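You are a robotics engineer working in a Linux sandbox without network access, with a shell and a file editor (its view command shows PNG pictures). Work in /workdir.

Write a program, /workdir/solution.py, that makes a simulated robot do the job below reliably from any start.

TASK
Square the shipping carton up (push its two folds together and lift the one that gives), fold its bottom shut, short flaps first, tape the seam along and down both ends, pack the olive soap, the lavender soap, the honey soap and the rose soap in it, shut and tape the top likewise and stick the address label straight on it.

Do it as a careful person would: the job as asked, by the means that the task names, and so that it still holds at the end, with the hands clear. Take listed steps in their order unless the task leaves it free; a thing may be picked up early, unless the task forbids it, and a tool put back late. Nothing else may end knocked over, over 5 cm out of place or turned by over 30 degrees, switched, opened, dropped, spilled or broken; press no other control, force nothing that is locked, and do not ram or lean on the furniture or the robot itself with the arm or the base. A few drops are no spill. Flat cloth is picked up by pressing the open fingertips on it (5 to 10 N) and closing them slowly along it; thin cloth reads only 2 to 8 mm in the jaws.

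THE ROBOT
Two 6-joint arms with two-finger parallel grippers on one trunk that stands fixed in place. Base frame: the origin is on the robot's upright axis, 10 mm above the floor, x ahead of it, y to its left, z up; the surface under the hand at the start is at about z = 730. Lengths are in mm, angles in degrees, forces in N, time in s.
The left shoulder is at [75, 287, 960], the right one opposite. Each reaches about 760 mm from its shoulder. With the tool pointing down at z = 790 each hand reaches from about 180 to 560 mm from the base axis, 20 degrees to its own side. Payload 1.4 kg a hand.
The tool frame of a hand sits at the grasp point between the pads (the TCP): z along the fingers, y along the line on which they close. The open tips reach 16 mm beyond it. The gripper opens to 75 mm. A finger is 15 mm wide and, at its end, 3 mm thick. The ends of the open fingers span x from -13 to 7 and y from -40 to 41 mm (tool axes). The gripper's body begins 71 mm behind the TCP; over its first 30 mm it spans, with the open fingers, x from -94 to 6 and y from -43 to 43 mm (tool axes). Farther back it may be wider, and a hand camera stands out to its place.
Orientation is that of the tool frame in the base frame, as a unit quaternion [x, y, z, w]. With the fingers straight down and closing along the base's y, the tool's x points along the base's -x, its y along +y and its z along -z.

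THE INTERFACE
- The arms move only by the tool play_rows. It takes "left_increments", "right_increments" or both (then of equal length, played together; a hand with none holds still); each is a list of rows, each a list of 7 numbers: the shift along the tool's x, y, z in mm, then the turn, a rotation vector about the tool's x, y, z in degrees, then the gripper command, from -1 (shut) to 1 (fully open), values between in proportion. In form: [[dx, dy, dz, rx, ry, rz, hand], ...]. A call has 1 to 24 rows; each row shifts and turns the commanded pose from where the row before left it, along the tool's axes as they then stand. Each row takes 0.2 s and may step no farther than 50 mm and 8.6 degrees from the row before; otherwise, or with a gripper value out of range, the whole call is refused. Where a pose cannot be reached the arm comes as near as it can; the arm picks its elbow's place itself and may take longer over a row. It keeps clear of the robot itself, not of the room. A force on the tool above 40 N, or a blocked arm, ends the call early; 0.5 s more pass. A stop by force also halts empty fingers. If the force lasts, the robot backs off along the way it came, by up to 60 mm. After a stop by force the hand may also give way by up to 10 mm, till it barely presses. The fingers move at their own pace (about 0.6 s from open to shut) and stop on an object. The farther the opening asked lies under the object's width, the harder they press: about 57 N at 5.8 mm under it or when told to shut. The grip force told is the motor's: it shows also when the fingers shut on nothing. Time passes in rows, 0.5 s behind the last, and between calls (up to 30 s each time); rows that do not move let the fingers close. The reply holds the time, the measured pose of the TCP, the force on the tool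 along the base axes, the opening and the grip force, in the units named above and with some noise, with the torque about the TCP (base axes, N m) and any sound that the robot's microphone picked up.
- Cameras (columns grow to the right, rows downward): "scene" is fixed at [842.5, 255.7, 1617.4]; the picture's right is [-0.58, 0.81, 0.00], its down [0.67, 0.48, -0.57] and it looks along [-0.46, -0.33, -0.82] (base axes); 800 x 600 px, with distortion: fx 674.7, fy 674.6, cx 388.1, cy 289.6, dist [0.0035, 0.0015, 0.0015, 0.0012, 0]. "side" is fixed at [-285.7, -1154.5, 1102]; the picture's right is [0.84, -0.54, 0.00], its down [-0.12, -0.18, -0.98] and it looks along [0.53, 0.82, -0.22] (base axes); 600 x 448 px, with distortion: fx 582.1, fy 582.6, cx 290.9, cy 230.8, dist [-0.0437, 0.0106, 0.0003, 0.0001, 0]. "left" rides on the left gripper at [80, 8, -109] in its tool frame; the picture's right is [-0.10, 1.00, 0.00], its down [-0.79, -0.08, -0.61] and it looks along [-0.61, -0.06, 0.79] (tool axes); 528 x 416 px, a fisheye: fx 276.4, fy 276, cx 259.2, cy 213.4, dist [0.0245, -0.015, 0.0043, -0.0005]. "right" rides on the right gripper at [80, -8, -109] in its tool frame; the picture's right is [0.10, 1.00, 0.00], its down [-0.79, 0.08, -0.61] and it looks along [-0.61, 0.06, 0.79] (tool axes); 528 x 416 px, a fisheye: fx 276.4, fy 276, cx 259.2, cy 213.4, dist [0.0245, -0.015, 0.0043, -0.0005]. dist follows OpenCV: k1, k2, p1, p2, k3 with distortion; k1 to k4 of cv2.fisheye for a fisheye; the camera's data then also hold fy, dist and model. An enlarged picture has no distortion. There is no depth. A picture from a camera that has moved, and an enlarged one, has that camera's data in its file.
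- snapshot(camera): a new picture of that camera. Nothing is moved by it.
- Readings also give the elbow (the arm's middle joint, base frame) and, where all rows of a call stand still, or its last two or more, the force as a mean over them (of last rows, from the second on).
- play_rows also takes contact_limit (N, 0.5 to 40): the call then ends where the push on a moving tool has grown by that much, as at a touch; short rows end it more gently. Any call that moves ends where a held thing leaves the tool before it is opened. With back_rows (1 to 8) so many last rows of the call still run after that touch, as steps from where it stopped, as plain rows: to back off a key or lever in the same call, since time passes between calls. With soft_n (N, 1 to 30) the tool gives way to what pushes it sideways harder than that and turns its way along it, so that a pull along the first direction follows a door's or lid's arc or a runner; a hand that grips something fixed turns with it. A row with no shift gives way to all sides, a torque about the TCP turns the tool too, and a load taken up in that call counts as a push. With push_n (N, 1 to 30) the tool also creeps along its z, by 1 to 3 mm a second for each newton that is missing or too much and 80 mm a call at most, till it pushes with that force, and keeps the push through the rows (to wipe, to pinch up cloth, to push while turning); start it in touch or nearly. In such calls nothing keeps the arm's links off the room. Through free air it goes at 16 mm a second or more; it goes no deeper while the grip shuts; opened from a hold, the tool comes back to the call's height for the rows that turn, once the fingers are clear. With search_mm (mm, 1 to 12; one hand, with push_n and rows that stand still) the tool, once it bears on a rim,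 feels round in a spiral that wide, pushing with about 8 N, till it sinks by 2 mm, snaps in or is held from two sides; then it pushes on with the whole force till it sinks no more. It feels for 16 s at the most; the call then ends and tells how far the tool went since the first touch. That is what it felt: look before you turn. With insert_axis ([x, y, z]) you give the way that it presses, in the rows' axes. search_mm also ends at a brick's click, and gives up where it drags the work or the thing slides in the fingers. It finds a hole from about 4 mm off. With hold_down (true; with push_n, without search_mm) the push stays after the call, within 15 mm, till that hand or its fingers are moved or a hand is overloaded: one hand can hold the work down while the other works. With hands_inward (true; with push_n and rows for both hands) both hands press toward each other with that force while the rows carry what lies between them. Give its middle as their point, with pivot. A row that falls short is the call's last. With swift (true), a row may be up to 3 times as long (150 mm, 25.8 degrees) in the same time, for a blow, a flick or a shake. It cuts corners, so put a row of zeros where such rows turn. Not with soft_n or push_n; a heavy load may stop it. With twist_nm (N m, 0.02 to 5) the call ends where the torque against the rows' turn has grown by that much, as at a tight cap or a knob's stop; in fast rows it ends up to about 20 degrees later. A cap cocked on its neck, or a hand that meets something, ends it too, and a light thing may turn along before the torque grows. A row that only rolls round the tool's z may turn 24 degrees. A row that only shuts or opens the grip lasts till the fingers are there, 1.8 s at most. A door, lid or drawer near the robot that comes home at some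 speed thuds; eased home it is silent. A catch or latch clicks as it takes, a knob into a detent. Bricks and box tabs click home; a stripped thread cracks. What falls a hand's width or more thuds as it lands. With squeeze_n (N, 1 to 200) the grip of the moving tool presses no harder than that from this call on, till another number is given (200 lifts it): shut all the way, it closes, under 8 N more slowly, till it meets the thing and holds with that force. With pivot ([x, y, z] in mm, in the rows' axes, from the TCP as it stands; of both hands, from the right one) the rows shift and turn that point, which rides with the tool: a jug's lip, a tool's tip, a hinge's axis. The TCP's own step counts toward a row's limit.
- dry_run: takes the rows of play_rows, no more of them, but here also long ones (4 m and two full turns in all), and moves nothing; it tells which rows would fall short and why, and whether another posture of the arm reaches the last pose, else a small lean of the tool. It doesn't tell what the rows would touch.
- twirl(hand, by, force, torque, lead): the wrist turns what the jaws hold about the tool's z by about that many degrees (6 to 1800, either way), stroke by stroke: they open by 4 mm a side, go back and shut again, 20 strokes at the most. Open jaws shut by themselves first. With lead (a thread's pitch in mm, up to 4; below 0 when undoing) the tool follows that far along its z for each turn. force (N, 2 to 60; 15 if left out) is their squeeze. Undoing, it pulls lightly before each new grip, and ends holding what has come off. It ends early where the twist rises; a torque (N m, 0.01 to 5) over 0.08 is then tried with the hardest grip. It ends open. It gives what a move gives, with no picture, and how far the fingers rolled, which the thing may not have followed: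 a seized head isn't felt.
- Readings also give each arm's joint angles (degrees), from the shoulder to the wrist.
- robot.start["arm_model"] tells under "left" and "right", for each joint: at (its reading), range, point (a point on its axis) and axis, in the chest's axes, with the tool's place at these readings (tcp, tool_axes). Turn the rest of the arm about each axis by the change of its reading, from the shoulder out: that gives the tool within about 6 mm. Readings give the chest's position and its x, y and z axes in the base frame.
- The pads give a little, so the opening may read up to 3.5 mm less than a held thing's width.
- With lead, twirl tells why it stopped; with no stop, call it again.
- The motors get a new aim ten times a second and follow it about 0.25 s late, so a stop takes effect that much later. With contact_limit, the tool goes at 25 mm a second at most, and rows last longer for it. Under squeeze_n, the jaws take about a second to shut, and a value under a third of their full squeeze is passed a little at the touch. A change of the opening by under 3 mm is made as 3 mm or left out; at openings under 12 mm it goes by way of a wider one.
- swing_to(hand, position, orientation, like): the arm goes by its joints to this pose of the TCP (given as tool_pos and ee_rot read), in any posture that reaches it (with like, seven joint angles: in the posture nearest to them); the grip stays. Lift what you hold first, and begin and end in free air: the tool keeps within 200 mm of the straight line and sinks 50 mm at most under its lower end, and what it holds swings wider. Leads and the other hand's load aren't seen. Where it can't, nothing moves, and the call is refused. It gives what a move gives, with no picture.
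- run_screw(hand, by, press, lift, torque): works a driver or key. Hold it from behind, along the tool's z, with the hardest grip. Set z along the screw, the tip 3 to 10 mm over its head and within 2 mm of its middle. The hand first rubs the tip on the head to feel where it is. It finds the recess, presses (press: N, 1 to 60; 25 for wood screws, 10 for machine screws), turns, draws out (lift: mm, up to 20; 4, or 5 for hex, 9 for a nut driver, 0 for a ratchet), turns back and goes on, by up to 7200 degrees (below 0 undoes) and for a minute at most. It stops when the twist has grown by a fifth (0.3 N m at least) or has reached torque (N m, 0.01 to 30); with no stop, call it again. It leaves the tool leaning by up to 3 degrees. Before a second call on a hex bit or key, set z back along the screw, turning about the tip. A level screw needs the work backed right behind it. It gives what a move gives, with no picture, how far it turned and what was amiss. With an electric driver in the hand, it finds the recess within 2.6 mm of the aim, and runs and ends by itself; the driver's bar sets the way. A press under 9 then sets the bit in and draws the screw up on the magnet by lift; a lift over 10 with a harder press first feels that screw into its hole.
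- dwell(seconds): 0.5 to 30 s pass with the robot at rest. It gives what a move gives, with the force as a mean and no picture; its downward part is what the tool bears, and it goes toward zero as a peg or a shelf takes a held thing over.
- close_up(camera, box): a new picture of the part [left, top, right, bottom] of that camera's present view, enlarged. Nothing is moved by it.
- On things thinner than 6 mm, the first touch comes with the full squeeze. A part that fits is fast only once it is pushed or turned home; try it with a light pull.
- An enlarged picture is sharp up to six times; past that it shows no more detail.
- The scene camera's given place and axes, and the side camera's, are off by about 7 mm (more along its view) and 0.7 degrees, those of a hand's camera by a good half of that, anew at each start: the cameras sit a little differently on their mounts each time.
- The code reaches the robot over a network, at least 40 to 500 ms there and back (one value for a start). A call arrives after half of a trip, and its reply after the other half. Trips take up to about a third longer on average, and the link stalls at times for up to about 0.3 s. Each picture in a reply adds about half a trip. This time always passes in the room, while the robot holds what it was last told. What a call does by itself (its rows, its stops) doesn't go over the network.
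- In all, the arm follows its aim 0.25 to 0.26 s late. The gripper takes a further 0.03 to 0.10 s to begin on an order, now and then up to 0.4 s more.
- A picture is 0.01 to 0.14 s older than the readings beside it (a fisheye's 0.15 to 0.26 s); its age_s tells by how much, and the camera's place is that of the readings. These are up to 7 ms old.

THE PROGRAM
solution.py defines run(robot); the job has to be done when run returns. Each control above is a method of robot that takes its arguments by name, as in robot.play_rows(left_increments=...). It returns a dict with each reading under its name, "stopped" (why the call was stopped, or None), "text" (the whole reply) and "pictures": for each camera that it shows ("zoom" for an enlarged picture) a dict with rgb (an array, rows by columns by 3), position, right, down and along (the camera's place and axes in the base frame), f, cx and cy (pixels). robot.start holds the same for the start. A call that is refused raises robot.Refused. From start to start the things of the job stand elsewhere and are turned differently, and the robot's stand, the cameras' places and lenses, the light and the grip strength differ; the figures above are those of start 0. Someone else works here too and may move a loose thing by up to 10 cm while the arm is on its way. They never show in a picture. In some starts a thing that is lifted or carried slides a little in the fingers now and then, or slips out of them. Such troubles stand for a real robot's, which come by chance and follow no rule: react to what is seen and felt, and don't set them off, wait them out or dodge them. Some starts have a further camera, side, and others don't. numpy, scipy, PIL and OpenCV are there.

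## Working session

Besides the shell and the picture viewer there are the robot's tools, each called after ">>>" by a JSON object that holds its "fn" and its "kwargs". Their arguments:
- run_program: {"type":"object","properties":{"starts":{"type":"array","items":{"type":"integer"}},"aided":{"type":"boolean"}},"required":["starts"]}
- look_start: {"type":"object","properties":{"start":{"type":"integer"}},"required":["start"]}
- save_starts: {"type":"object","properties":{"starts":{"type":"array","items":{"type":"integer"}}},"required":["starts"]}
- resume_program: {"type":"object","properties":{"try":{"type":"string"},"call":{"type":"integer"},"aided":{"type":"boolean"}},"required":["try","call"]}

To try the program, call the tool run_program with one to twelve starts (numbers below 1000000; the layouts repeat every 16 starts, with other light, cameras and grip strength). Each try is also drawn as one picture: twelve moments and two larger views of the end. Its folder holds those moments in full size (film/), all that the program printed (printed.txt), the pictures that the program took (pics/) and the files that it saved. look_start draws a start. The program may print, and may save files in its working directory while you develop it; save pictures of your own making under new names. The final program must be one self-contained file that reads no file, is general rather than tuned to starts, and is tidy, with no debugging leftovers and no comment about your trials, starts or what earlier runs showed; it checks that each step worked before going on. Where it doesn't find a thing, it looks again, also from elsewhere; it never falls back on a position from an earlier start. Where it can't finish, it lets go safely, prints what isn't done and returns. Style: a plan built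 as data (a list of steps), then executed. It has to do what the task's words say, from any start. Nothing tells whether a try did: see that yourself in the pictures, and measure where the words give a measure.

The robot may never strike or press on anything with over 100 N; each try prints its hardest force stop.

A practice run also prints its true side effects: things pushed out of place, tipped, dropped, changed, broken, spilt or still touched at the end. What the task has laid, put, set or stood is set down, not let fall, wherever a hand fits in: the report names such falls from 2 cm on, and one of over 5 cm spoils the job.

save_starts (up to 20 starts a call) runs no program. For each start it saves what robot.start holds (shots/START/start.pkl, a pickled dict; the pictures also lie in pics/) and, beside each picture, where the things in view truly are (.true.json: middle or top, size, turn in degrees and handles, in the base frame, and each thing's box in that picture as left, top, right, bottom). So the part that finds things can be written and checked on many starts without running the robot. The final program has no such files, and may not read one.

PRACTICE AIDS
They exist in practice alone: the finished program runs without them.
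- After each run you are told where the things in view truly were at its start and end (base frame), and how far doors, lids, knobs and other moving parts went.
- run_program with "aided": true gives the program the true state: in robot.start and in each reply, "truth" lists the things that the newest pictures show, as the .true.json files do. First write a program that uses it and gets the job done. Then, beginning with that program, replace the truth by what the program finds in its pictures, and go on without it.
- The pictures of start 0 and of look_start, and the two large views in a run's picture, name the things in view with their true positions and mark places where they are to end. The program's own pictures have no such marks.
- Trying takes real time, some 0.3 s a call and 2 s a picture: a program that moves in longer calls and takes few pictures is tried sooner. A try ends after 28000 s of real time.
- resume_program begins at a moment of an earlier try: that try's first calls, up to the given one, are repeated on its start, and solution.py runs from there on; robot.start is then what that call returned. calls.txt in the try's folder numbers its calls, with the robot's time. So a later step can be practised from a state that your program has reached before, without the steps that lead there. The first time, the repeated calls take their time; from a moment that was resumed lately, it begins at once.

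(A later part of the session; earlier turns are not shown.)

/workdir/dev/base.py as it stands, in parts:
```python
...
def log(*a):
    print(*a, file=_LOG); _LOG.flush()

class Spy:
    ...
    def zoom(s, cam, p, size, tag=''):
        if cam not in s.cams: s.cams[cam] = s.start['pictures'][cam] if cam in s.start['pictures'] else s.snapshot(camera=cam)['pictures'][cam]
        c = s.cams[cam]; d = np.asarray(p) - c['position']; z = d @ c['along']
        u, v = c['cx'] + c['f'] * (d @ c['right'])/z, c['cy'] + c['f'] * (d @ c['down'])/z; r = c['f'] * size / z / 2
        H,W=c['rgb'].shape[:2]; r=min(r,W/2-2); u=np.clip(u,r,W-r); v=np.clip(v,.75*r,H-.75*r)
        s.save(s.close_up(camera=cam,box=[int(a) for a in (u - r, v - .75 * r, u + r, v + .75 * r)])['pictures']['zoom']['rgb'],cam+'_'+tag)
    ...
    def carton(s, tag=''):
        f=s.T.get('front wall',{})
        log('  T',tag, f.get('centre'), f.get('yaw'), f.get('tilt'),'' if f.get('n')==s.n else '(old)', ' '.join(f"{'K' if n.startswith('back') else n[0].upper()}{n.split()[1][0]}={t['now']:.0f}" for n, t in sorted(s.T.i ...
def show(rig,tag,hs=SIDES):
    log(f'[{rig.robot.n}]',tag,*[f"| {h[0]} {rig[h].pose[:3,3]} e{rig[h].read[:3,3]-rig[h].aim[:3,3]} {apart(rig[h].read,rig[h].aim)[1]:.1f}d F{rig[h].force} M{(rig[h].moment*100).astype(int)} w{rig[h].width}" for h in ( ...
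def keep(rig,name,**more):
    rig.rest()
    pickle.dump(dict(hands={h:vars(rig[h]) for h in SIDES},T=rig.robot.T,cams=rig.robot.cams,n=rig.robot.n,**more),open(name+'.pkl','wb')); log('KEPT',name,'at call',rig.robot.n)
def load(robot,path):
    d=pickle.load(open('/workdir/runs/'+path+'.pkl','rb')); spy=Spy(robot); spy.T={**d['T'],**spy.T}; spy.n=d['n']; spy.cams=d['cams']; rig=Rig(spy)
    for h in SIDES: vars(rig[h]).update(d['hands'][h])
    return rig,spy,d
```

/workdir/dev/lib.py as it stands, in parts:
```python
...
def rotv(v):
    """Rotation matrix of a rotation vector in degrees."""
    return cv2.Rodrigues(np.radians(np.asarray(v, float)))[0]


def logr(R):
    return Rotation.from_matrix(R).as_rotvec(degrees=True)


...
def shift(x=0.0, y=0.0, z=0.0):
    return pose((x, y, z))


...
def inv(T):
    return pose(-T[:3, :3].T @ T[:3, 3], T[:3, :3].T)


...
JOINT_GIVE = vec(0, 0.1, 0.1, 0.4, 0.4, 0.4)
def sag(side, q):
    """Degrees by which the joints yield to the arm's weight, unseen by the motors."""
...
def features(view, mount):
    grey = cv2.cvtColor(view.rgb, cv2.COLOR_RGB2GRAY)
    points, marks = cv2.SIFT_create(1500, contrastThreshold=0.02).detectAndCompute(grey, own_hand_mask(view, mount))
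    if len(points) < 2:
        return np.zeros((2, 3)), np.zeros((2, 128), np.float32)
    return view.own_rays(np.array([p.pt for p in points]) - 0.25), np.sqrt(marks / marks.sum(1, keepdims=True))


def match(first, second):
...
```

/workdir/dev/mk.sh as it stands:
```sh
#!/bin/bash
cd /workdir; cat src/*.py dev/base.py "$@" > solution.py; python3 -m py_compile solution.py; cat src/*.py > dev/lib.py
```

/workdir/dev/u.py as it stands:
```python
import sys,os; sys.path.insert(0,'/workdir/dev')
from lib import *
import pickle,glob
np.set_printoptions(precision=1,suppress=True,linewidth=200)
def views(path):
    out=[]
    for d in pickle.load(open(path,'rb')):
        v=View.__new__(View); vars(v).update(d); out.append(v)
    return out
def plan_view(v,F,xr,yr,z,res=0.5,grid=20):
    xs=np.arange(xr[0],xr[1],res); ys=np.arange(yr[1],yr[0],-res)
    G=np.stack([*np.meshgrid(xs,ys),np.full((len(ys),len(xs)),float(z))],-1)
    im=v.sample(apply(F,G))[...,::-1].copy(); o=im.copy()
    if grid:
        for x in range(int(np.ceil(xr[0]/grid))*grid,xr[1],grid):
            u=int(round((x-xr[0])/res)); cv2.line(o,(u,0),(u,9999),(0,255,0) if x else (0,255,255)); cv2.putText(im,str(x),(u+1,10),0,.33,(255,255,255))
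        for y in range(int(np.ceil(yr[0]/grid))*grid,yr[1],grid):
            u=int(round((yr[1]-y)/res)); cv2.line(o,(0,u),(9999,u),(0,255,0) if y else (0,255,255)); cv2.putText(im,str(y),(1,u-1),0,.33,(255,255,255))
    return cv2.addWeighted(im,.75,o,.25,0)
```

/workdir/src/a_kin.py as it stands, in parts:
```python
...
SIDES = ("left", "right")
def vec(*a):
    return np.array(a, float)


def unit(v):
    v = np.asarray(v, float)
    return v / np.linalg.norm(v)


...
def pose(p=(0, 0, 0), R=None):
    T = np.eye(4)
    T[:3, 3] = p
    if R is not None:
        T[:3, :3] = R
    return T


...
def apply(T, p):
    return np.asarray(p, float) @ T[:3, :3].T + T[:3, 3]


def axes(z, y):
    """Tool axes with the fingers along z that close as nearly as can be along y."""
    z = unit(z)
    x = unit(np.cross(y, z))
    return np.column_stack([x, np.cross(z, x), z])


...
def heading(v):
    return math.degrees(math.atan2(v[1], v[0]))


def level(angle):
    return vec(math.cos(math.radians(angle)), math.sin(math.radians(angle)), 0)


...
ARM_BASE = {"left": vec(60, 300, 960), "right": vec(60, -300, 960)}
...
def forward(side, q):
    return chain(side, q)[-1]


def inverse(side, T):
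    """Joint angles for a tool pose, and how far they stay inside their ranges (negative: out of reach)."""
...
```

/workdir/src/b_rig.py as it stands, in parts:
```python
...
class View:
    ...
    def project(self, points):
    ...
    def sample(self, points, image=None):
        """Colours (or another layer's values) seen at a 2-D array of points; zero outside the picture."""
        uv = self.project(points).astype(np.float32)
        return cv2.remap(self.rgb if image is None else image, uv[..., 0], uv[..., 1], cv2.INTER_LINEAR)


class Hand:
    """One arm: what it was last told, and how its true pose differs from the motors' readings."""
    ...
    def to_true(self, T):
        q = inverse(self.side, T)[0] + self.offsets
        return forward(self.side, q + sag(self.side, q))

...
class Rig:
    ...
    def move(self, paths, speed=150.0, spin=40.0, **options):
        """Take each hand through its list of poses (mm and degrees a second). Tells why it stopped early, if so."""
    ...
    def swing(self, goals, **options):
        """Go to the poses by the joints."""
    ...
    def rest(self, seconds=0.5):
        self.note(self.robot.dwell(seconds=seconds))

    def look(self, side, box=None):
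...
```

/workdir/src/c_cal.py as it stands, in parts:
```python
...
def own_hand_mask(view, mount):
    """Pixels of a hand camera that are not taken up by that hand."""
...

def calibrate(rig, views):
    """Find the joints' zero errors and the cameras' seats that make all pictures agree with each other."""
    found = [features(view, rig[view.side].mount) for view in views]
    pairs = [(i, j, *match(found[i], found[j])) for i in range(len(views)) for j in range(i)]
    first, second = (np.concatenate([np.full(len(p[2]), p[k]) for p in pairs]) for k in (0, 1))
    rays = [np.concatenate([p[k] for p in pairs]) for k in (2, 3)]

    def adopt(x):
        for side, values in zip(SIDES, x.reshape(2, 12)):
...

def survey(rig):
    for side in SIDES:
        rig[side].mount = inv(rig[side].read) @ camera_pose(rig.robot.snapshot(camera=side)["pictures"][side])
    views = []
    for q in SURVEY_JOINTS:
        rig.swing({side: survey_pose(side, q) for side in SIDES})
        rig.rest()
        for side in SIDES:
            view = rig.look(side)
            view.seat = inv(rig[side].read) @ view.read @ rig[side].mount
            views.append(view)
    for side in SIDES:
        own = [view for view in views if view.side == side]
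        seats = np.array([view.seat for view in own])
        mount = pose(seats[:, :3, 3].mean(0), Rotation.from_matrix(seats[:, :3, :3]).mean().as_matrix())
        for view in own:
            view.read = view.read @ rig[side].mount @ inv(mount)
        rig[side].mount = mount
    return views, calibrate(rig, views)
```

View /workdir/dev/m.png

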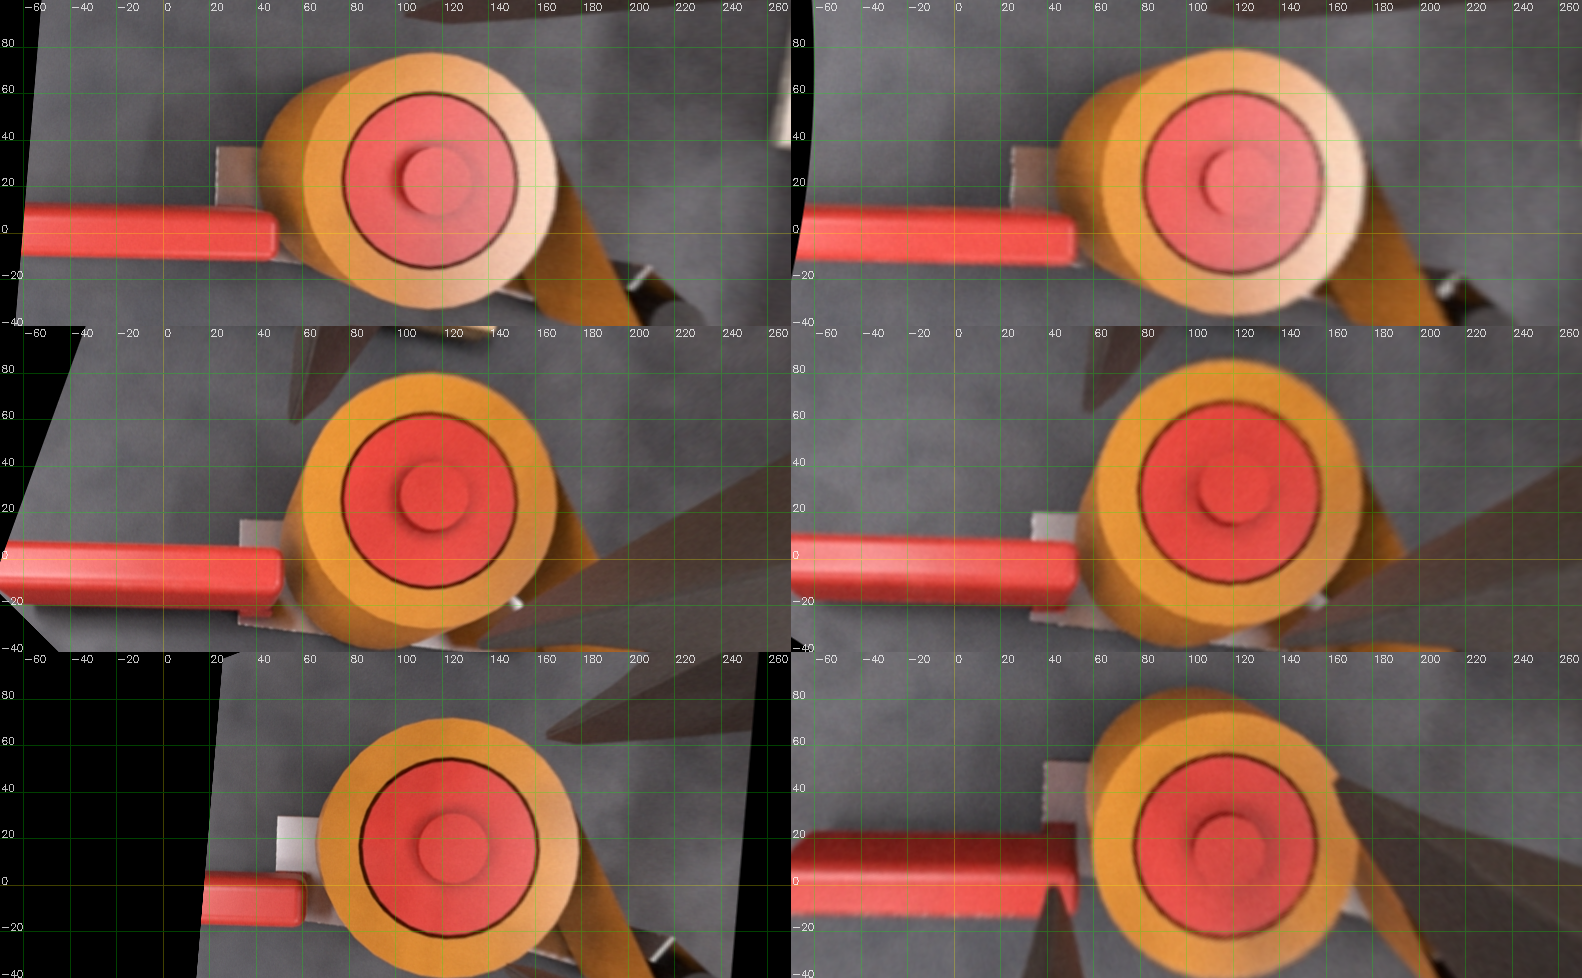

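```bash
cd /workdir; cat > dev/exp.py <<'E'

def run(robot):
    rig,spy,d=load(robot,'005_start7/cal')
    rng=np.random.default_rng(2); V=[]
    def draw(h):
        s=-1 if h=='right' else 1
        while True:
            p=vec(rng.uniform(260,600),s*rng.uniform(130,520),rng.uniform(840,1050))
            az=heading(p-ARM_BASE[h]); tilt=rng.choice([rng.uniform(0,25),rng.uniform(0,70)])
            al=-Z*math.cos(math.radians(tilt))+level(az-s*20+rng.uniform(-70,70))*math.sin(math.radians(tilt))
            T=pose(p,axes(al,level(az+90+rng.uniform(-100,100))))
            if inverse(h,T)[1]<6: continue
            q0,q1=inverse(h,rig[h].goal)[0],inverse(h,T)[0]
            P=np.concatenate([apply(forward(h,q0+(q1-q0)*t),[(0,40,16),(0,-40,16),(95,0,-109)]) for t in np.linspace(0,1,10)])
            if P[:,2].min()<825 or P[:,0].max()>640 or np.abs(q1-q0).max()>90 or (P[:,1]*s).min()<80 or (P[:,1]*s).max()>560: continue
            return T
    for n in range(50):
        goal={h:draw(h) for h in SIDES}; q0={h:inverse(h,rig[h].read)[0] for h in SIDES}
        rig.swing(goal); rig.rest()
        for h in SIDES:
            v=rig.look(h); v.q0=q0[h]; v.force=rig[h].force; v.moment=rig[h].moment; v.aim=rig[h].aim; V.append(v)
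    pickle.dump([vars(v) for v in V],open('views.pkl','wb'))
E
dev/mk.sh dev/exp.py
```

```text
(no output)
```

>>> {"fn": "resume_program", "kwargs": {"try": "005_start7", "call": 68}}

```text
start 7: the program ran to its end; ended at 338 s after 200 calls; force stops 0; side effects: none; picture: runs/006_start7/film.png
truly, at the start (base frame, mm): shipping carton middle [412.0, -76.0, 735.0], turned -89.0 degrees; olive soap middle [323.0, 152.0, 750.0], turned 177.0 degrees; shipping carton inside top [372.0, -76.0, 812.0], turned -89.0 degrees; lavender soap middle [348.0, 287.0, 750.0], turned -26.0 degrees; honey soap middle [444.0, 115.0, 750.0], turned -3.0 degrees; rose soap middle [493.0, 283.0, 750.0], turned -161.0 degrees; address label middle [551.0, 151.0, 808.0], turned -89.0 degrees; shipping carton left bottom flap middle [331.0, -42.0, 742.0], turned to 0.0 degrees (shut 90.0, open 0.0); shipping carton front bottom flap middle [328.0, -77.0, 735.0], turned to 0.0 degrees (shut 90.0, open 0.0); shipping carton left wall middle [411.0, -41.0, 742.0], turned to 2.0 degrees (shut 90.0, open 0.0); shipping carton back bottom flap middle [330.0, -227.0, 744.0], turned to 0.0 degrees (shut 90.0, open 0.0); shipping carton left top flap middle [491.0, -39.0, 742.0], turned to 0.0 degrees (shut 90.0, open 0.0); label feeder middle [589.0, 152.0, 771.0], turned -89.0 degrees; shipping carton back wall middle [414.0, -226.0, 744.0], turned to 178.0 degrees (shut 90.0, open 0.0); shipping carton front top flap middle [496.0, -74.0, 735.0], turned to 0.0 degrees (shut 90.0, open 0.0); shipping carton right bottom flap middle [335.0, -262.0, 738.0], turned to -0.0 degrees (shut 90.0, open 0.0)
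truly, at the end (base frame, mm): shipping carton middle [412.0, -76.0, 735.0], turned -89.0 degrees; olive soap middle [323.0, 152.0, 750.0], turned 177.0 degrees; shipping carton inside top [372.0, -76.0, 812.0], turned -89.0 degrees; lavender soap middle [348.0, 287.0, 750.0], turned -26.0 degrees; honey soap middle [444.0, 115.0, 750.0], turned -3.0 degrees; rose soap middle [493.0, 283.0, 750.0], turned -161.0 degrees; address label middle [551.0, 151.0, 808.0], turned -89.0 degrees; shipping carton right wall middle [415.0, -261.0, 738.0], turned to 2.0 degrees (shut 90.0, open 0.0); shipping carton right top flap middle [495.0, -260.0, 738.0], turned to -0.0 degrees (shut 90.0, open 0.0); shipping carton back wall middle [414.0, -226.0, 744.0], turned to 178.0 degrees (shut 90.0, open 0.0); red tape gun middle [472.0, -466.0, 762.0], turned 11.0 degrees; shipping carton back top flap middle [498.0, -224.0, 744.0], turned to 0.0 degrees (shut 90.0, open 0.0); shipping carton right bottom flap middle [335.0, -262.0, 738.0], turned to -0.0 degrees (shut 90.0, open 0.0); shipping carton back bottom flap middle [330.0, -227.0, 744.0], turned to 0.0 degrees (shut 90.0, open 0.0); shipping carton front top flap middle [496.0, -74.0, 735.0], turned to 0.0 degrees (shut 90.0, open 0.0); shipping carton front bottom flap middle [328.0, -77.0, 735.0], turned to 0.0 degrees (shut 90.0, open 0.0)
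truly, parts that move: shipping carton left bottom flap turns from 90 (shut) to 0 (open) degrees: 0 at the start, 0 to 0 on the way, 0 at the end; shipping carton front bottom flap turns from 90 (shut) to 0 (open) degrees: 0 at the start, 0 to 0 on the way, 0 at the end; shipping carton left wall turns from 90 (shut) to 0 (open) degrees: 2 at the start, 2 to 2 on the way, 2 at the end; shipping carton back bottom flap turns from 90 (shut) to 0 (open) degrees: 0 at the start, 0 to 0 on the way, 0 at the end; shipping carton left top flap turns from 90 (shut) to 0 (open) degrees: 0 at the start, 0 to 0 on the way, 0 at the end; shipping carton back wall turns from 90 (shut) to 0 (open) degrees: 178 at the start, 178 to 178 on the way, 178 at the end; shipping carton front top flap turns from 90 (shut) to 0 (open) degrees: 0 at the start, 0 to 0 on the way, 0 at the end; shipping carton right bottom flap turns from 90 (shut) to 0 (open) degrees: -0 at the start, -0 to -0 on the way, -0 at the end
```

```bash
cd /workdir; cat > dev/ba3.py <<'E'
from u import *
import scipy.sparse as sp
from scipy.sparse.csgraph import connected_components
V=views('/workdir/runs/005_start7/views.pkl')+views('/workdir/runs/006_start7/views.pkl')
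H=pickle.load(open('/workdir/runs/005_start7/cal.pkl','rb'))['hands']
Fe=[features(v,H[v.side]['mount']) for v in V]; off=np.cumsum([0]+[len(f[0]) for f in Fe]); R=np.concatenate([f[0] for f in Fe]); cam=np.concatenate([np.full(len(f[0]),i) for i,f in enumerate(Fe)])
Fi=[(np.arange(len(f[0]))+o,f[1]) for f,o in zip(Fe,off)]
M=np.concatenate([np.c_[match(Fi[i],Fi[j])] for i in range(len(V)) for j in range(i)])
C=np.array([v.place for v in V]); W=np.einsum('nij,nj->ni',C[cam,:3,:3],R); t=C[cam[M[:,0]],:3,3]-C[cam[M[:,1]],:3,3]
na,nb=np.cross(t,W[M[:,0]]),np.cross(t,W[M[:,1]]); e=276*(na*W[M[:,1]]).sum(1)/np.sqrt((na**2).sum(1)+(nb**2).sum(1)); print(len(M),np.median(abs(e)))
M=M[abs(e)<5]
_,lab=connected_components(sp.coo_matrix((np.ones(len(M)),M.T),(len(R),len(R))),directed=False)
obs=np.where(np.bincount(lab)[lab]>=3)[0]
def setup(obs):
    _,pt=np.unique(lab[obs],return_inverse=True); return cam[obs],pt,R[obs]
ci,pi,r=setup(obs); w=W[obs]; A=np.eye(3)-w[:,:,None]*w[:,None,:]; N=np.zeros((pi.max()+1,3,3)); b=np.zeros((pi.max()+1,3)); np.add.at(N,pi,A); np.add.at(b,pi,np.einsum('nij,nj->ni',A,C[ci,:3,3]))
P=np.linalg.solve(N+1e-7*np.eye(3),b[...,None])[...,0]; print(len(obs),len(P))
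C0=C.copy()
def skew(d): return np.cross(np.eye(3),d[:,None,:])
for fs in [4,3,2,1,1,.7,.5,.5,.5,.5,.5,.5,.5,.5]:
    w=np.einsum('nij,nj->ni',C[ci,:3,:3],r); d=P[pi]-C[ci,:3,3]; L=np.linalg.norm(d,axis=1); u=d/L[:,None]; e=276*(u-w); en=np.linalg.norm(e,axis=1); wt=np.sqrt(1/(1+(en/fs)**2))*(en<8*fs)*(L>80)
    Jp=276*(np.eye(3)-u[:,:,None]*u[:,None,:])/L[:,None,None]*wt[:,None,None]; Jc=np.concatenate([-Jp,276*skew(w)*np.pi/180*wt[:,None,None]],2); n=len(e)
    Jp_=sp.bsr_matrix((Jp,pi,np.arange(n+1)),(3*n,3*len(P))).tocsr(); Jc_=sp.bsr_matrix((Jc,ci,np.arange(n+1)),(3*n,6*len(C))).tocsr(); ee=(e*wt[:,None]).ravel()
    N=np.zeros((len(P),3,3)); np.add.at(N,pi,Jp.transpose(0,2,1)@Jp); Ni=sp.bsr_matrix((np.linalg.inv(N+1e-5*np.eye(3)),np.arange(len(P)),np.arange(len(P)+1))).tocsr()
    dev=np.array([np.r_[c[:3,3]-c0[:3,3],logr(c[:3,:3]@c0[:3,:3].T)] for c,c0 in zip(C,C0)]).ravel(); pr=np.tile([.003]*3+[.1]*3,len(C))
    B=Jc_.T@Jp_; S=(Jc_.T@Jc_-B@Ni@B.T).toarray()+np.diag(pr); dc=-np.linalg.solve(S,Jc_.T@ee+pr*dev-B@(Ni@(Jp_.T@ee))); P+=(-Ni@(Jp_.T@ee+B.T@dc)).reshape(-1,3)
    for c,x in zip(C,dc.reshape(-1,6)): c[:3,3]+=x[:3]; c[:3,:3]=rotv(x[3:])@c[:3,:3]
print(np.median(en),dev.reshape(-1,6).std(0))
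pickle.dump(dict(C=C,S=S,P=P,n=np.bincount(ci[en<1])),open('/workdir/dev/ba3.pkl','wb'))
E
cat > dev/ba4.py <<'E'
from u import *
np.set_printoptions(precision=2)
V=views('/workdir/runs/005_start7/views.pkl')+views('/workdir/runs/006_start7/views.pkl')
H=pickle.load(open('/workdir/runs/005_start7/cal.pkl','rb'))['hands']; B=pickle.load(open('/workdir/dev/ba3.pkl','rb'))
for v,c,n in zip(V,B['C'],B['n']): v.C=c; v.n=n
V=[v for v in V[24:] if v.n>80]; print(len(V))
import lib; lib.JOINT_GIVE[:]=1
for v in V:
    v.q=inverse(v.side,v.read)[0]; v.g=sag(v.side,v.q); v.d=np.clip((v.q-v.q0)/1,-1,1); v.one=np.ones(6); v.sg=np.tanh(v.g/.03)*[0,0,0,1,1,0]; v.sc=(v.q-[0,20,100,30,0,0])/100
    v.s1=np.sin(np.radians(v.q)); v.c1=np.cos(np.radians(v.q)); v.s2=np.sin(np.radians(2*v.q)); v.c2=np.cos(np.radians(2*v.q))
def res(x,use):
    G=pose(x[:3],rotv(x[3:6])); y=x[7:].reshape(2,-1,6); out=[]
    for v in V:
        p=y[SIDES.index(v.side)]; c=v.C.copy(); c[:3,3]=(c[:3,3]-[300,0,1000])*(1+x[6]/100); c=shift(300,0,1000)@G@c
        T=c@inv(H[v.side]['mount']@pose(p[0,:3],rotv(p[0,3:])))
        out.append(inverse(v.side,T)[0]-v.q-sum(p[1+i]*getattr(v,n) for i,n in enumerate(use)))
    return np.array(out)
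for use in [['one'],['one','g'],['one','g','d','sg'],['one','g','d','sg','sc'],['one','g','d','sg','s2','c2']]:
    x=least_squares(lambda x:np.r_[res(x,use).ravel(),x*.02],np.zeros(7+12*(1+len(use))),loss='soft_l1',f_scale=.2,max_nfev=12).x
    r=res(x,use); print(use,1.48*np.median(abs(r),0),x[:7])
    for i,n in enumerate(['mount']+use): print('   ',n,*x[7:].reshape(2,-1,6)[:,i])
    if len(use)==4:
        im=np.full((600,1500,3),255,np.uint8)
        for v,e in zip(V,r):
            for k in range(6): cv2.circle(im,(int(k*250+125+(v.q[k]-[0,20,90,10,0,0][k])*[2,2,1.7,1.4,1.4,1][k]),int(150+300*SIDES.index(v.side)-e[k]*150)),2,(200*(k%2),0,0),-1)
        cv2.imwrite('/workdir/dev/m.png',im)
E
cd dev; python3 ba3.py; python3 ba4.py
```

```text
136745 0.7720306406390967
30532 3214
0.4201960001109883 [1.9 1.8 1.7 0.2 0.3 0.2]
62
['one'] [0.19 0.15 0.23 0.24 0.13 0.13] [ 2.41 -0.48  0.31  0.01 -0.18 -0.14  0.21]
    mount [ 0.57  4.19 -1.21  0.04  0.81 -0.63] [ 0.47 -0.16  4.41 -0.36  0.54  0.45]
    one [-1.53 -0.41  0.09 -0.57  0.1   0.07] [-1.27 -0.32  0.2   2.95 -0.3   1.19]
['one', 'g'] [0.2  0.2  0.28 0.23 0.12 0.17] [ 1.24 -0.47 -0.63 -0.23 -0.04 -0.13  0.39]
    mount [ 0.38  1.81 -0.41 -0.04  0.67 -0.41] [ 0.36  0.09  1.25 -0.03  0.27  0.49]
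    one [-1.19 -1.02 -0.1  -0.38 -0.21 -0.01] [-1.11 -0.22  0.35  2.05 -0.26  1.06]
    g [ 0.    0.08  0.03  0.16  0.31 -0.  ] [ 0.    0.01 -0.03  0.77  0.53  0.  ]
['one', 'g', 'd', 'sg'] [0.13 0.15 0.16 0.15 0.05 0.08] [ 2.3  -0.63 -0.7  -0.04  0.04 -0.16  0.24]
    mount [ 0.52  4.05 -1.55 -0.06  0.77 -0.57] [ 0.44 -0.01  3.94 -0.35  0.49  0.46]
    one [-1.5  -0.47  0.23 -0.37 -0.02  0.01] [-1.29 -0.25  1.1   1.39 -0.25  1.14]
    g [-0.    0.05 -0.02  0.29  0.46 -0.  ] [ 0.    0.02 -0.14  0.11  0.11 -0.  ]
    d [-0.06 -0.04 -0.12 -0.04 -0.05 -0.05] [-0.1  -0.04 -0.1  -0.12 -0.04 -0.05]
    sg [-0.    0.   -0.   -0.42  0.09 -0.  ] [-0.   -0.    0.    1.39  0.15  0.  ]
['one', 'g', 'd', 'sg', 'sc'] [0.13 0.15 0.14 0.17 0.05 0.07] [ 1.92 -0.98 -0.48 -0.04  0.07 -0.24  0.2 ]
    mount [ 0.49  3.99 -1.2  -0.08  0.76 -0.52] [ 0.41  0.49  3.56 -0.35  0.47  0.47]
    one [-1.57 -0.02  1.   -0.3  -0.03 -0.03] [-1.34 -1.69  1.16  1.4  -0.25  1.12]
    g [-0.   -0.01 -0.17  0.29  0.69  0.  ] [ 0.    0.16 -0.11  0.04 -0.34  0.  ]
    d [-0.05 -0.03 -0.02 -0.01 -0.05 -0.05] [-0.1  -0.05 -0.03 -0.06 -0.04 -0.04]
    sg [ 0.   -0.    0.   -0.33  0.09  0.  ] [-0.    0.   -0.    1.4   0.15 -0.  ]
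    sc [-0.05  0.77 -0.11 -0.03  0.15  0.14] [ 0.17 -2.17 -0.84 -0.49 -0.4  -0.06]
['one', 'g', 'd', 'sg', 's2', 'c2'] [0.14 0.2  0.15 0.17 0.09 0.12] [ 1.22 -0.71 -0.81 -0.15 -0.02 -0.2   0.26]
    mount [ 0.33  2.5  -0.58 -0.02  0.61 -0.39] [ 0.48  0.09  2.1  -0.14  0.45  0.44]
    one [-1.33 -0.24 -0.1  -0.27 -0.03 -0.1 ] [-1.12 -0.27  0.45  1.14 -0.22  1.2 ]
    g [-0.   -0.04  0.05  0.12  0.13 -0.  ] [-0.   -0.03  0.01  0.28 -0.02 -0.  ]
    d [-0.09  0.01 -0.06 -0.   -0.05 -0.09] [-0.12 -0.05 -0.03 -0.04 -0.02 -0.05]
    sg [ 0.   -0.   -0.   -0.27  0.19 -0.  ] [-0.    0.   -0.    1.14  0.1  -0.  ]
    s2 [ 0.2   0.58 -0.02  0.11  0.19 -0.  ] [ 0.18  0.2   0.33  0.11 -0.15 -0.14]
    c2 [-0.06  0.02  0.14  0.09 -0.13 -0.01] [-0.15  0.17 -0.15  0.18 -0.03 -0.1 ]
```

View /workdir/dev/m.png

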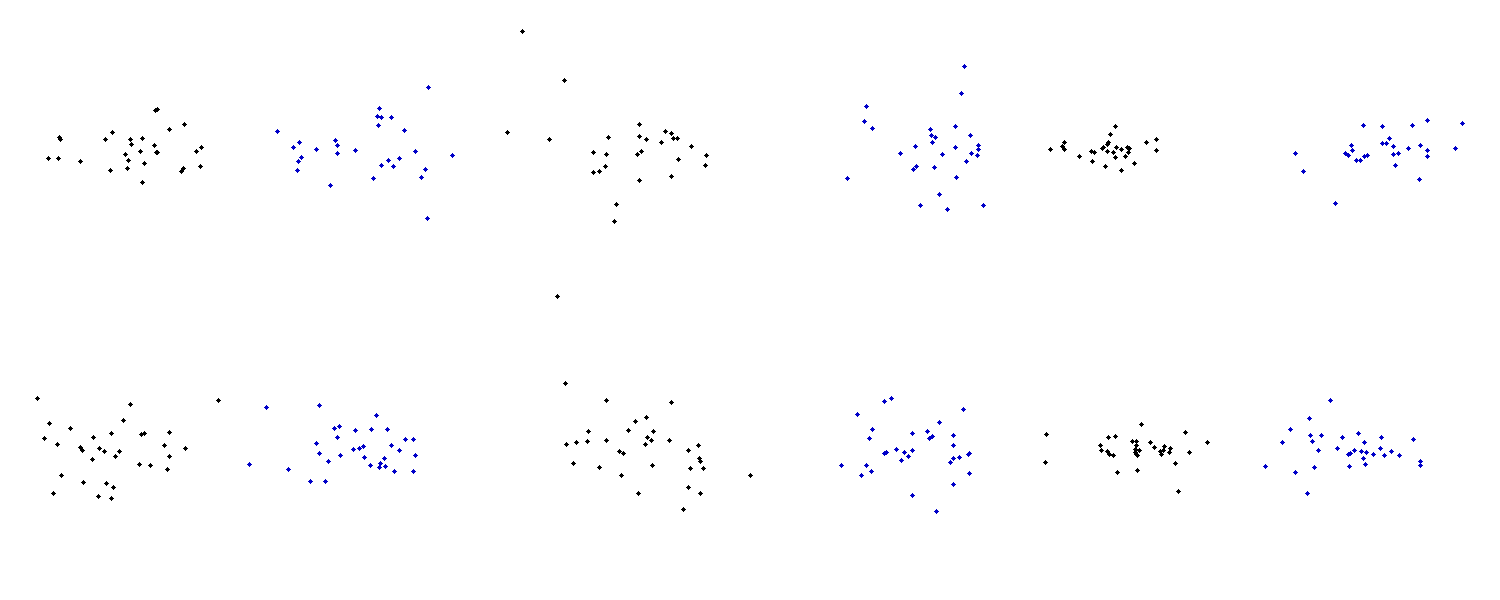

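```bash
cd /workdir; cat > dev/t.py <<'E'
from u import *
V=views('/workdir/runs/005_start7/views.pkl')
B=pickle.load(open('/workdir/dev/ba3.pkl','rb')); P=B['P']; P=P[(abs(P[:,0]-550)<350)&(abs(P[:,1]+150)<600)&(abs(P[:,2]-750)<40)]
print(np.histogram(P[:,2],np.arange(720,780,3))[0])
T=[]
for k in [0,1,3,4,14,15,16,17]:
    im=plan_view(V[k],pose((0,0,733)),(150,800),(-650,500),0,2.5,0); g=np.log(cv2.cvtColor(im,cv2.COLOR_BGR2GRAY)+5.)
    T.append(np.clip(128+(cv2.GaussianBlur(g,(0,0),1)-cv2.GaussianBlur(g,(0,0),5))*2500,0,255).astype(np.uint8))
cv2.imwrite('/workdir/dev/m.png',np.vstack([np.hstack(T[:4]),np.hstack(T[4:])]))
E
python3 dev/t.py
```

```text
[ 3  1  3  9 15 30 33 44 39 51 37 38 26 31 45 74 95 19 13]
```

View /workdir/dev/m.png

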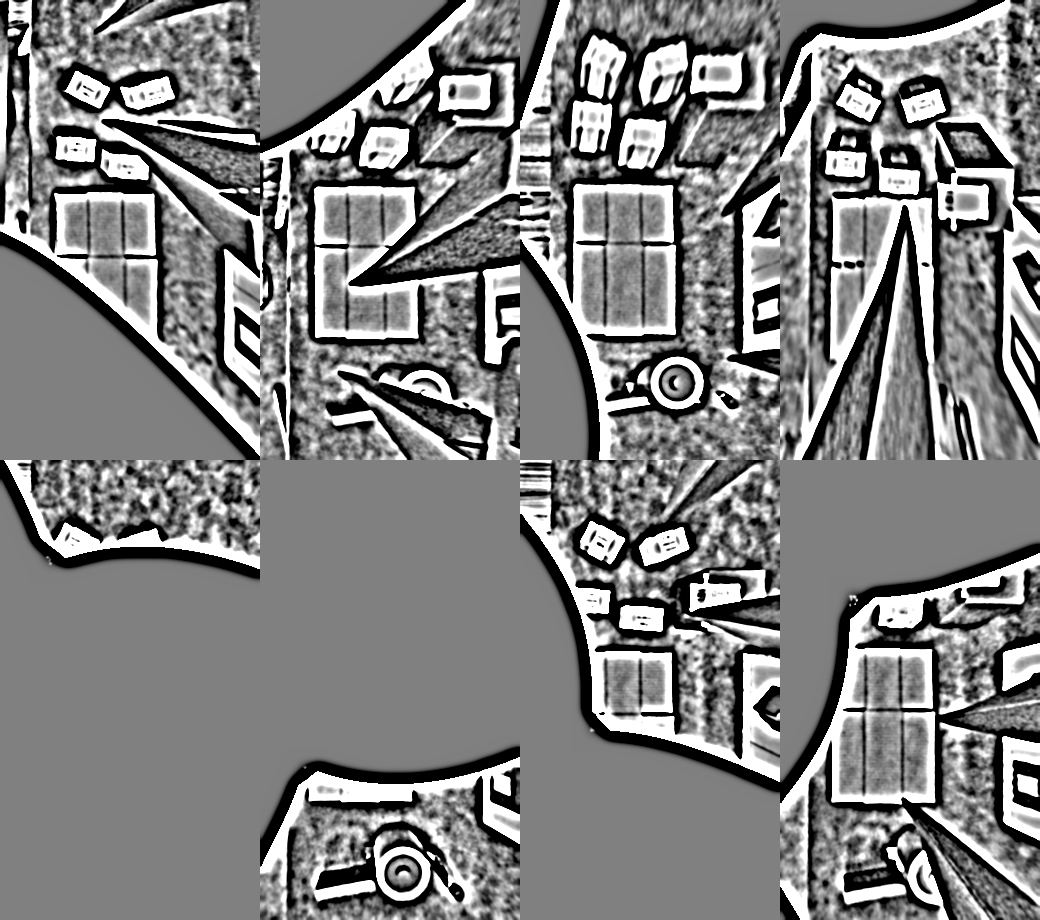

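```bash
cd /workdir; python3 - <<'E'
s=open('src/c_cal.py').read()
a=s.index('def calibrate'); b=s.index('def survey(rig)')
new='''def grid(xs, ys, z):
    return np.stack([*np.meshgrid(xs, ys, indexing="ij"), np.full((len(xs), len(ys)), float(z))], axis=-1)


def peak(scores):
    """Place of the highest score, to a fraction of a cell; None if it lies on the border."""
    i, j = np.unravel_index(scores.argmax(), scores.shape)
    if not (0 < i < scores.shape[0] - 1 and 0 < j < scores.shape[1] - 1):
        return None
    fine = [(a - c) / (2 * (a - 2 * b + c) - 1e-9) for a, b, c in (scores[i - 1:i + 2, j], scores[i, j - 1:j + 2])]
    return vec(i, j) + fine


def table_matches(rig, views, height):
    """Patches of the bare table's mottling that two views have in common."""
    cell, half, reach = 2.5, 10, 8
    points = grid(np.arange(120, 900, cell), np.arange(-850, 650, cell), height)
    spots = [(i, j) for i in range(20, len(points) - 20, 14) for j in range(20, points.shape[1] - 20, 14)]
    grains, bare = [], []
    for view in views:
        rgb = view.sample(points).astype(np.float32)
        light = np.log(rgb.sum(2) + 15)
        grain = cv2.GaussianBlur(light, (0, 0), 0.8) - cv2.GaussianBlur(light, (0, 0), 3)
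        away = points - view.place[:3, 3]
        plain = ((view.sample(points, own_hand_mask(view, rig[view.side].mount)) == 255) & (np.abs(grain) < 0.08)
                 & (rgb[..., 0] < 1.25 * rgb[..., 2]) & (np.hypot(away[..., 0], away[..., 1]) < -1.6 * away[..., 2]))
        grains.append(grain * plain)
        bare.append(cv2.erode(plain.astype(np.uint8), np.ones((2 * half + 5,) * 2)))
    found = []
    for i, j in spots:
        seeing = [k for k in range(len(views)) if bare[k][i, j]]
        seeing.sort(key=lambda k: np.linalg.norm(views[k].place[:3, 3] - points[i, j]))
        for n, b in enumerate(seeing[1:]):
            a, wide = seeing[n // 2], half + reach
            scores = cv2.matchTemplate(grains[b][i - wide:i + wide + 1, j - wide:j + wide + 1],
                                       grains[a][i - half:i + half + 1, j - half:j + half + 1], cv2.TM_CCOEFF_NORMED)
            at = peak(scores)
            if at is not None and scores.max() > 0.55:
                ends = (points[i, j], points[i, j] + cell * np.append(at - reach, 0))
                found.append((a, b, *(unit(apply(inv(views[k].place), p))[None] for k, p in zip((a, b), ends))))
    return found


def stack_matches(pairs):
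    first, second = (np.concatenate([np.full(len(p[2]), p[k]) for p in pairs]) for k in (0, 1))
    return first, second, np.concatenate([p[2] for p in pairs]), np.concatenate([p[3] for p in pairs])


def ray_misses(places, others, matches, height):
    """By how many pixels matched rays fail to meet: anywhere, or on the level of the given height."""
    A, B = places[matches[0]], others[matches[1]]
    a, b = np.einsum("nij,nj->ni", A[:, :3, :3], matches[2]), np.einsum("nij,nj->ni", B[:, :3, :3], matches[3])
    base = A[:, :3, 3] - B[:, :3, 3]
    if height is None:
        na, nb = np.cross(base, a), np.cross(base, b)
        return (276 * (na * b).sum(1) / np.sqrt((na**2).sum(1) + (nb**2).sum(1) + 1e-9))[:, None]
    la, lb = (height - A[:, 2, 3:]) / a[:, 2:], (height - B[:, 2, 3:]) / b[:, 2:]
    return 276 * (base + a * la - b * lb)[:, :2] / np.hypot(la, lb)


def calibrate(rig, views, height):
    """Find the joints' zero errors, the cameras' seats and the table's height that make all pictures agree."""
    found = [features(view, rig[view.side].mount) for view in views]
    pairs = [(i, j, *match(found[i], found[j])) for i in range(len(views)) for j in range(i)]
    sets = [(stack_matches([(i, j, a[::1 + len(a) // 60], b[::1 + len(a) // 60]) for i, j, a, b in pairs]), False)]
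    n = len(views)
    arm = np.array([SIDES.index(view.side) for view in views])
    joints = [inverse(view.side, view.read)[0] for view in views]
    joints = [q + sag(view.side, q) for view, q in zip(views, joints)]
    # Unknowns: six zero errors and a seat for each arm, the play of the joints in each view, the table's height.
    spread = np.r_[np.tile([1.5, 0.7, 0.7, 2, 2, 2, 2.5, 2.5, 4, 0.4, 0.4, 0.4], 2), np.full(6 * n, 0.1), 30]
    prior = 1 / spread**2
    share = np.zeros((12 * n + 1, len(spread)))
    for k in range(n):
        share[12 * k:12 * k + 12, 12 * arm[k]:12 * arm[k] + 12] = np.eye(12)
        share[12 * k:12 * k + 6, 24 + 6 * k:30 + 6 * k] = np.eye(6)
    share[-1, -1] = 1

    def places(errors):
        return np.array([forward(view.side, q + e[:6]) @ rig[view.side].mount @ pose(e[6:9], rotv(e[9:]))
                         for view, q, e in zip(views, joints, errors)])

    def improve(x, scale):
        errors = (share @ x)[:-1].reshape(n, 12)
        now, nudged = places(errors), [places(errors + 0.01 * d) for d in np.eye(12)]
        normal, pull = np.zeros((12 * n + 1,) * 2), np.zeros(12 * n + 1)
        for matches, on_table in sets:
            z = height + x[-1] if on_table else None
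            miss = ray_misses(now, now, matches, z)
            moved = [ray_misses(P, now, matches, z) for P in nudged] + [ray_misses(now, P, matches, z) for P in nudged]
            moved.append(ray_misses(now, now, matches, z + 0.01) if on_table else miss)
            slopes = (np.stack(moved, axis=-1) - miss[..., None]) / 0.01
            weighted = slopes / (1 + (miss**2).sum(1) / scale**2)[:, None, None]
            pair = matches[0] * n + matches[1]
            for p in np.unique(pair):
                own = np.r_[12 * (p // n) + np.arange(12), 12 * (p % n) + np.arange(12), 12 * n]
                w = weighted[pair == p].reshape(-1, 25).T
                normal[np.ix_(own, own)] += w @ slopes[pair == p].reshape(-1, 25)
                pull[own] += w @ miss[pair == p].ravel()
        x = x - np.linalg.solve(share.T @ normal @ share + np.diag(prior), share.T @ pull + prior * x)
        for view, place in zip(views, places((share @ x)[:-1].reshape(n, 12))):
            view.place = place
        return x

    x = np.zeros(len(spread))
    for scale in (20, 12, 8, 5, 3, 2, 1, 1):
        x = improve(x, scale)
    for scales in ((6, 3, 1.5, 1), (1, 0.7, 0.7)):
        sets[1:] = [(stack_matches(table_matches(rig, views, height + x[-1])), True)]
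        for scale in scales:
            x = improve(x, scale)
    for side, values in zip(SIDES, x[:24].reshape(2, 12)):
        rig[side].offsets = values[:6]
        rig[side].mount_error = pose(values[6:9], rotv(values[9:]))
    now = np.array([view.place for view in views])
    return height + x[-1], len(sets[1][0][0]), np.median(np.abs(ray_misses(now, now, sets[1][0], height + x[-1])))


'''
s=s[:a]+new+s[b:].replace("calibrate(rig, views)","calibrate(rig, views, 740)")
open('src/c_cal.py','w').write(s)
E
dev/mk.sh; cat > dev/t.py <<'E'
from u import *
import time
np.set_printoptions(precision=2)
V=views('/workdir/runs/005_start7/views.pkl');V2=views('/workdir/runs/006_start7/views.pkl')
H=pickle.load(open('/workdir/runs/005_start7/cal.pkl','rb'))['hands']; rig={}
for h in SIDES: rig[h]=Hand.__new__(Hand); vars(rig[h]).update(H[h])
G=views('/workdir/runs/005_start7/gun.pkl'); F=pose((383,-501,733),rotv(Z*11))
for S in [V,V2[:24],V2[24:48],V2[48:72],V+V2[:40]]:
    t=time.time(); r=calibrate(rig,S,745); print(r,time.time()-t)
    for h in SIDES: print('  ',rig[h].offsets,rig[h].mount_error[:3,3],logr(rig[h].mount_error[:3,:3]))
h=rig['right']
for v in G: v.place=h.to_true(v.read)@h.mount@h.mount_error
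A=[plan_view(G[k],F,(-80,260),(-70,80),z,.43) for k,z in [(1,53),(6,53),(0,45),(2,45)]]
cv2.imwrite('/workdir/dev/m.png',np.hstack([np.vstack(A[:2]),np.vstack(A[2:])]))
E
python3 dev/t.py
```

```text
(np.float64(732.8775544340849), 231, np.float64(0.18204573988939882)) 3.5900697708129883
   [-1.66 -0.76 -0.53 -0.88  0.32 -0.88] [ 1.56  3.42 -1.18] [-0.07  0.15 -0.04]
   [-1.38 -1.1   0.22  2.29 -0.05  1.21] [-0.51 -0.96  4.68] [-0.24  0.35  0.37]
(np.float64(734.2928086005817), 386, np.float64(0.23367817351703002)) 3.380275249481201
   [-1.04 -1.61 -0.18 -0.61  0.36 -0.53] [ 2.49  2.66 -0.32] [-0.18 -0.04 -0.22]
   [-0.91 -0.85 -0.3   2.36 -0.19  1.25] [-0.43 -0.11  3.34] [-0.38  0.4   0.4 ]
(np.float64(733.563447562131), 392, np.float64(0.19968155083291564)) 3.4148125648498535
   [-1.48 -1.26 -0.48 -0.72  0.33 -0.79] [ 1.83  2.52 -0.82] [-0.12  0.14 -0.06]
   [-1.48 -1.34 -0.05  2.56  0.1   1.02] [-0.64 -0.95  5.46] [-0.21  0.39  0.4 ]
(np.float64(732.4060948456037), 554, np.float64(0.18865179839496068)) 3.1633784770965576
   [-1.06 -1.58 -0.42 -0.44  0.29 -0.96] [0.91 1.3  1.11] [-0.15  0.18  0.05]
   [-0.88 -0.8  -0.38  2.27  0.13  1.16] [-0.92  0.39  5.17] [-0.03  0.44  0.46]
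(np.float64(734.6619005739344), 1232, np.float64(0.21540996121617972)) 15.981821298599243
   [-1.4  -1.09 -0.65 -0.64  0.23 -0.71] [ 1.89  3.6  -1.24] [-0.06  0.14 -0.05]
   [-1.31 -1.17 -0.08  2.49 -0.07  1.17] [-0.52 -0.17  4.32] [-0.28  0.4   0.41]
```

View /workdir/dev/m.png

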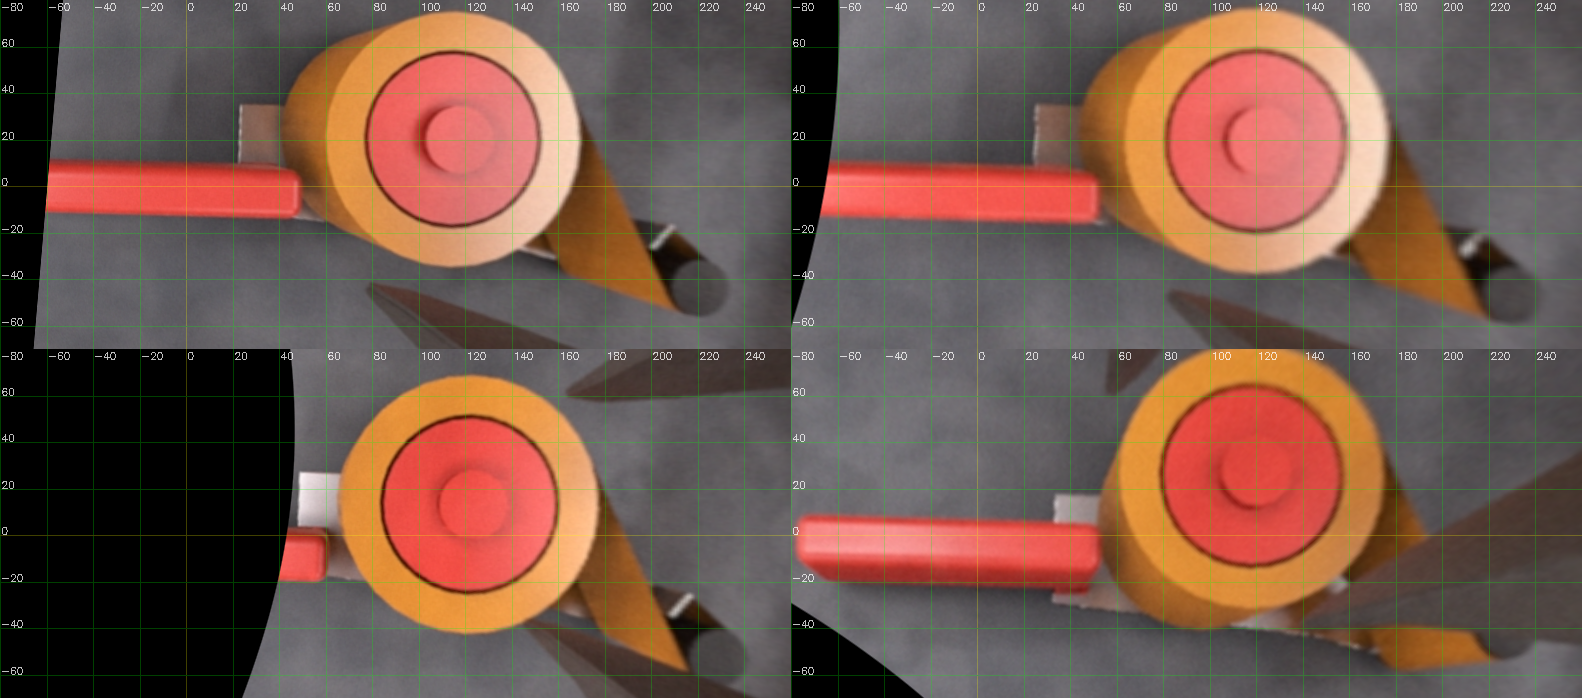

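```bash
cd /workdir
cat > dev/exp.py <<'E'

def run(robot):
    rig,spy,d=load(robot,'005_start7/cal'); L,R=rig['left'],rig['right']
    L.offsets=vec(-1.4,-1.09,-.65,-.64,.23,-.71); L.mount_error=pose((1.89,3.6,-1.24),rotv((-.06,.14,-.05)))
    R.offsets=vec(-1.31,-1.17,-.08,2.49,-.07,1.17); R.mount_error=pose((-.52,-.17,4.32),rotv((-.28,.4,.41)))
    rig.swing({'right':pose((420,-120,900),axes((1,0,-1),Y)),'left':pose((380,90,990),axes((0.15,-1,-.1),(1,0,0)))}); rig.rest()
    v=rig.look('left'); u=v.project(apply(R.pose,(-20,0,-60))); v=rig.look('left',[u[0]-130,max(0,u[1]-130),u[0]+130,u[1]+130]); v.other=R.pose; pickle.dump([vars(v)],open('f.pkl','wb'))
    C=pose((412,-76,733),rotv(Z*-89)); u=C[:3,0]; w=C[:3,1]
    def tip(p,Rm,t): return pose(apply(C,p),Rm)@pose(-vec(*t))
    s=lambda a:math.sin(math.radians(a)); c=lambda a:math.cos(math.radians(a))
    RL=axes(u*s(50)-Z*c(50)+w*.3,-u); RR=axes(-u*s(40)-Z*c(40),-u)
    L.opening=0
    tl=(0,3,16); tr=(0,-39,16)
    rig.swing({'left':tip((-122,0,90),RL,tl),'right':tip((275,0,60),RR,tr)})
    rig.move({'left':tip((-122,0,20),RL,tl),'right':tip((275,0,20),RR,tr)})
    rig.move({'left':tip((-122,0,-15),RL,tl)},contact_limit=4,speed=20); show(rig,'tl','left'); zl=apply(inv(C)@L.pose,tl); log(zl)
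    rig.move({'right':tip((275,0,-15),RR,tr)},contact_limit=4,speed=20); show(rig,'tr','right'); zr=apply(inv(C)@R.pose,tr); log(zr)
    zl=zl[2]+1; zr=zr[2]+1
    rig.move({'left':tip((-113,0,zl),RL,tl),'right':tip((266,0,zr),RR,tr)},speed=20)
    keep(rig,'sq',zl=zl,zr=zr)
    mid=apply(C,(75,0,60))
    for x in [262,258,254,250]:
        rig.move({'right':tip((x,0,zr),RR,tr)},speed=20); show(rig,f'x{x}'); spy.zoom('scene',mid,600); spy.carton()
    for a,r in [(5,140),(12,138),(25,135),(45,132),(70,130),(90,130),(110,130)]:
        rig.move({'right':tip((110+r*c(a),0,zr+r*s(a)),RR,tr)},speed=50); show(rig,f'a{a}'); spy.zoom('scene',mid,600); spy.carton()
    for a,r in [(90,130),(70,140),(60,190)]:
        rig.move({'right':tip((110+r*c(a),0,zr+r*s(a)),RR,tr)},speed=50); show(rig,f'a{a}'); spy.zoom('scene',mid,600); spy.carton()
    rig.rest(10); spy.zoom('scene',mid,600); spy.carton()
E
dev/mk.sh dev/exp.py
```

```text
(no output)
```

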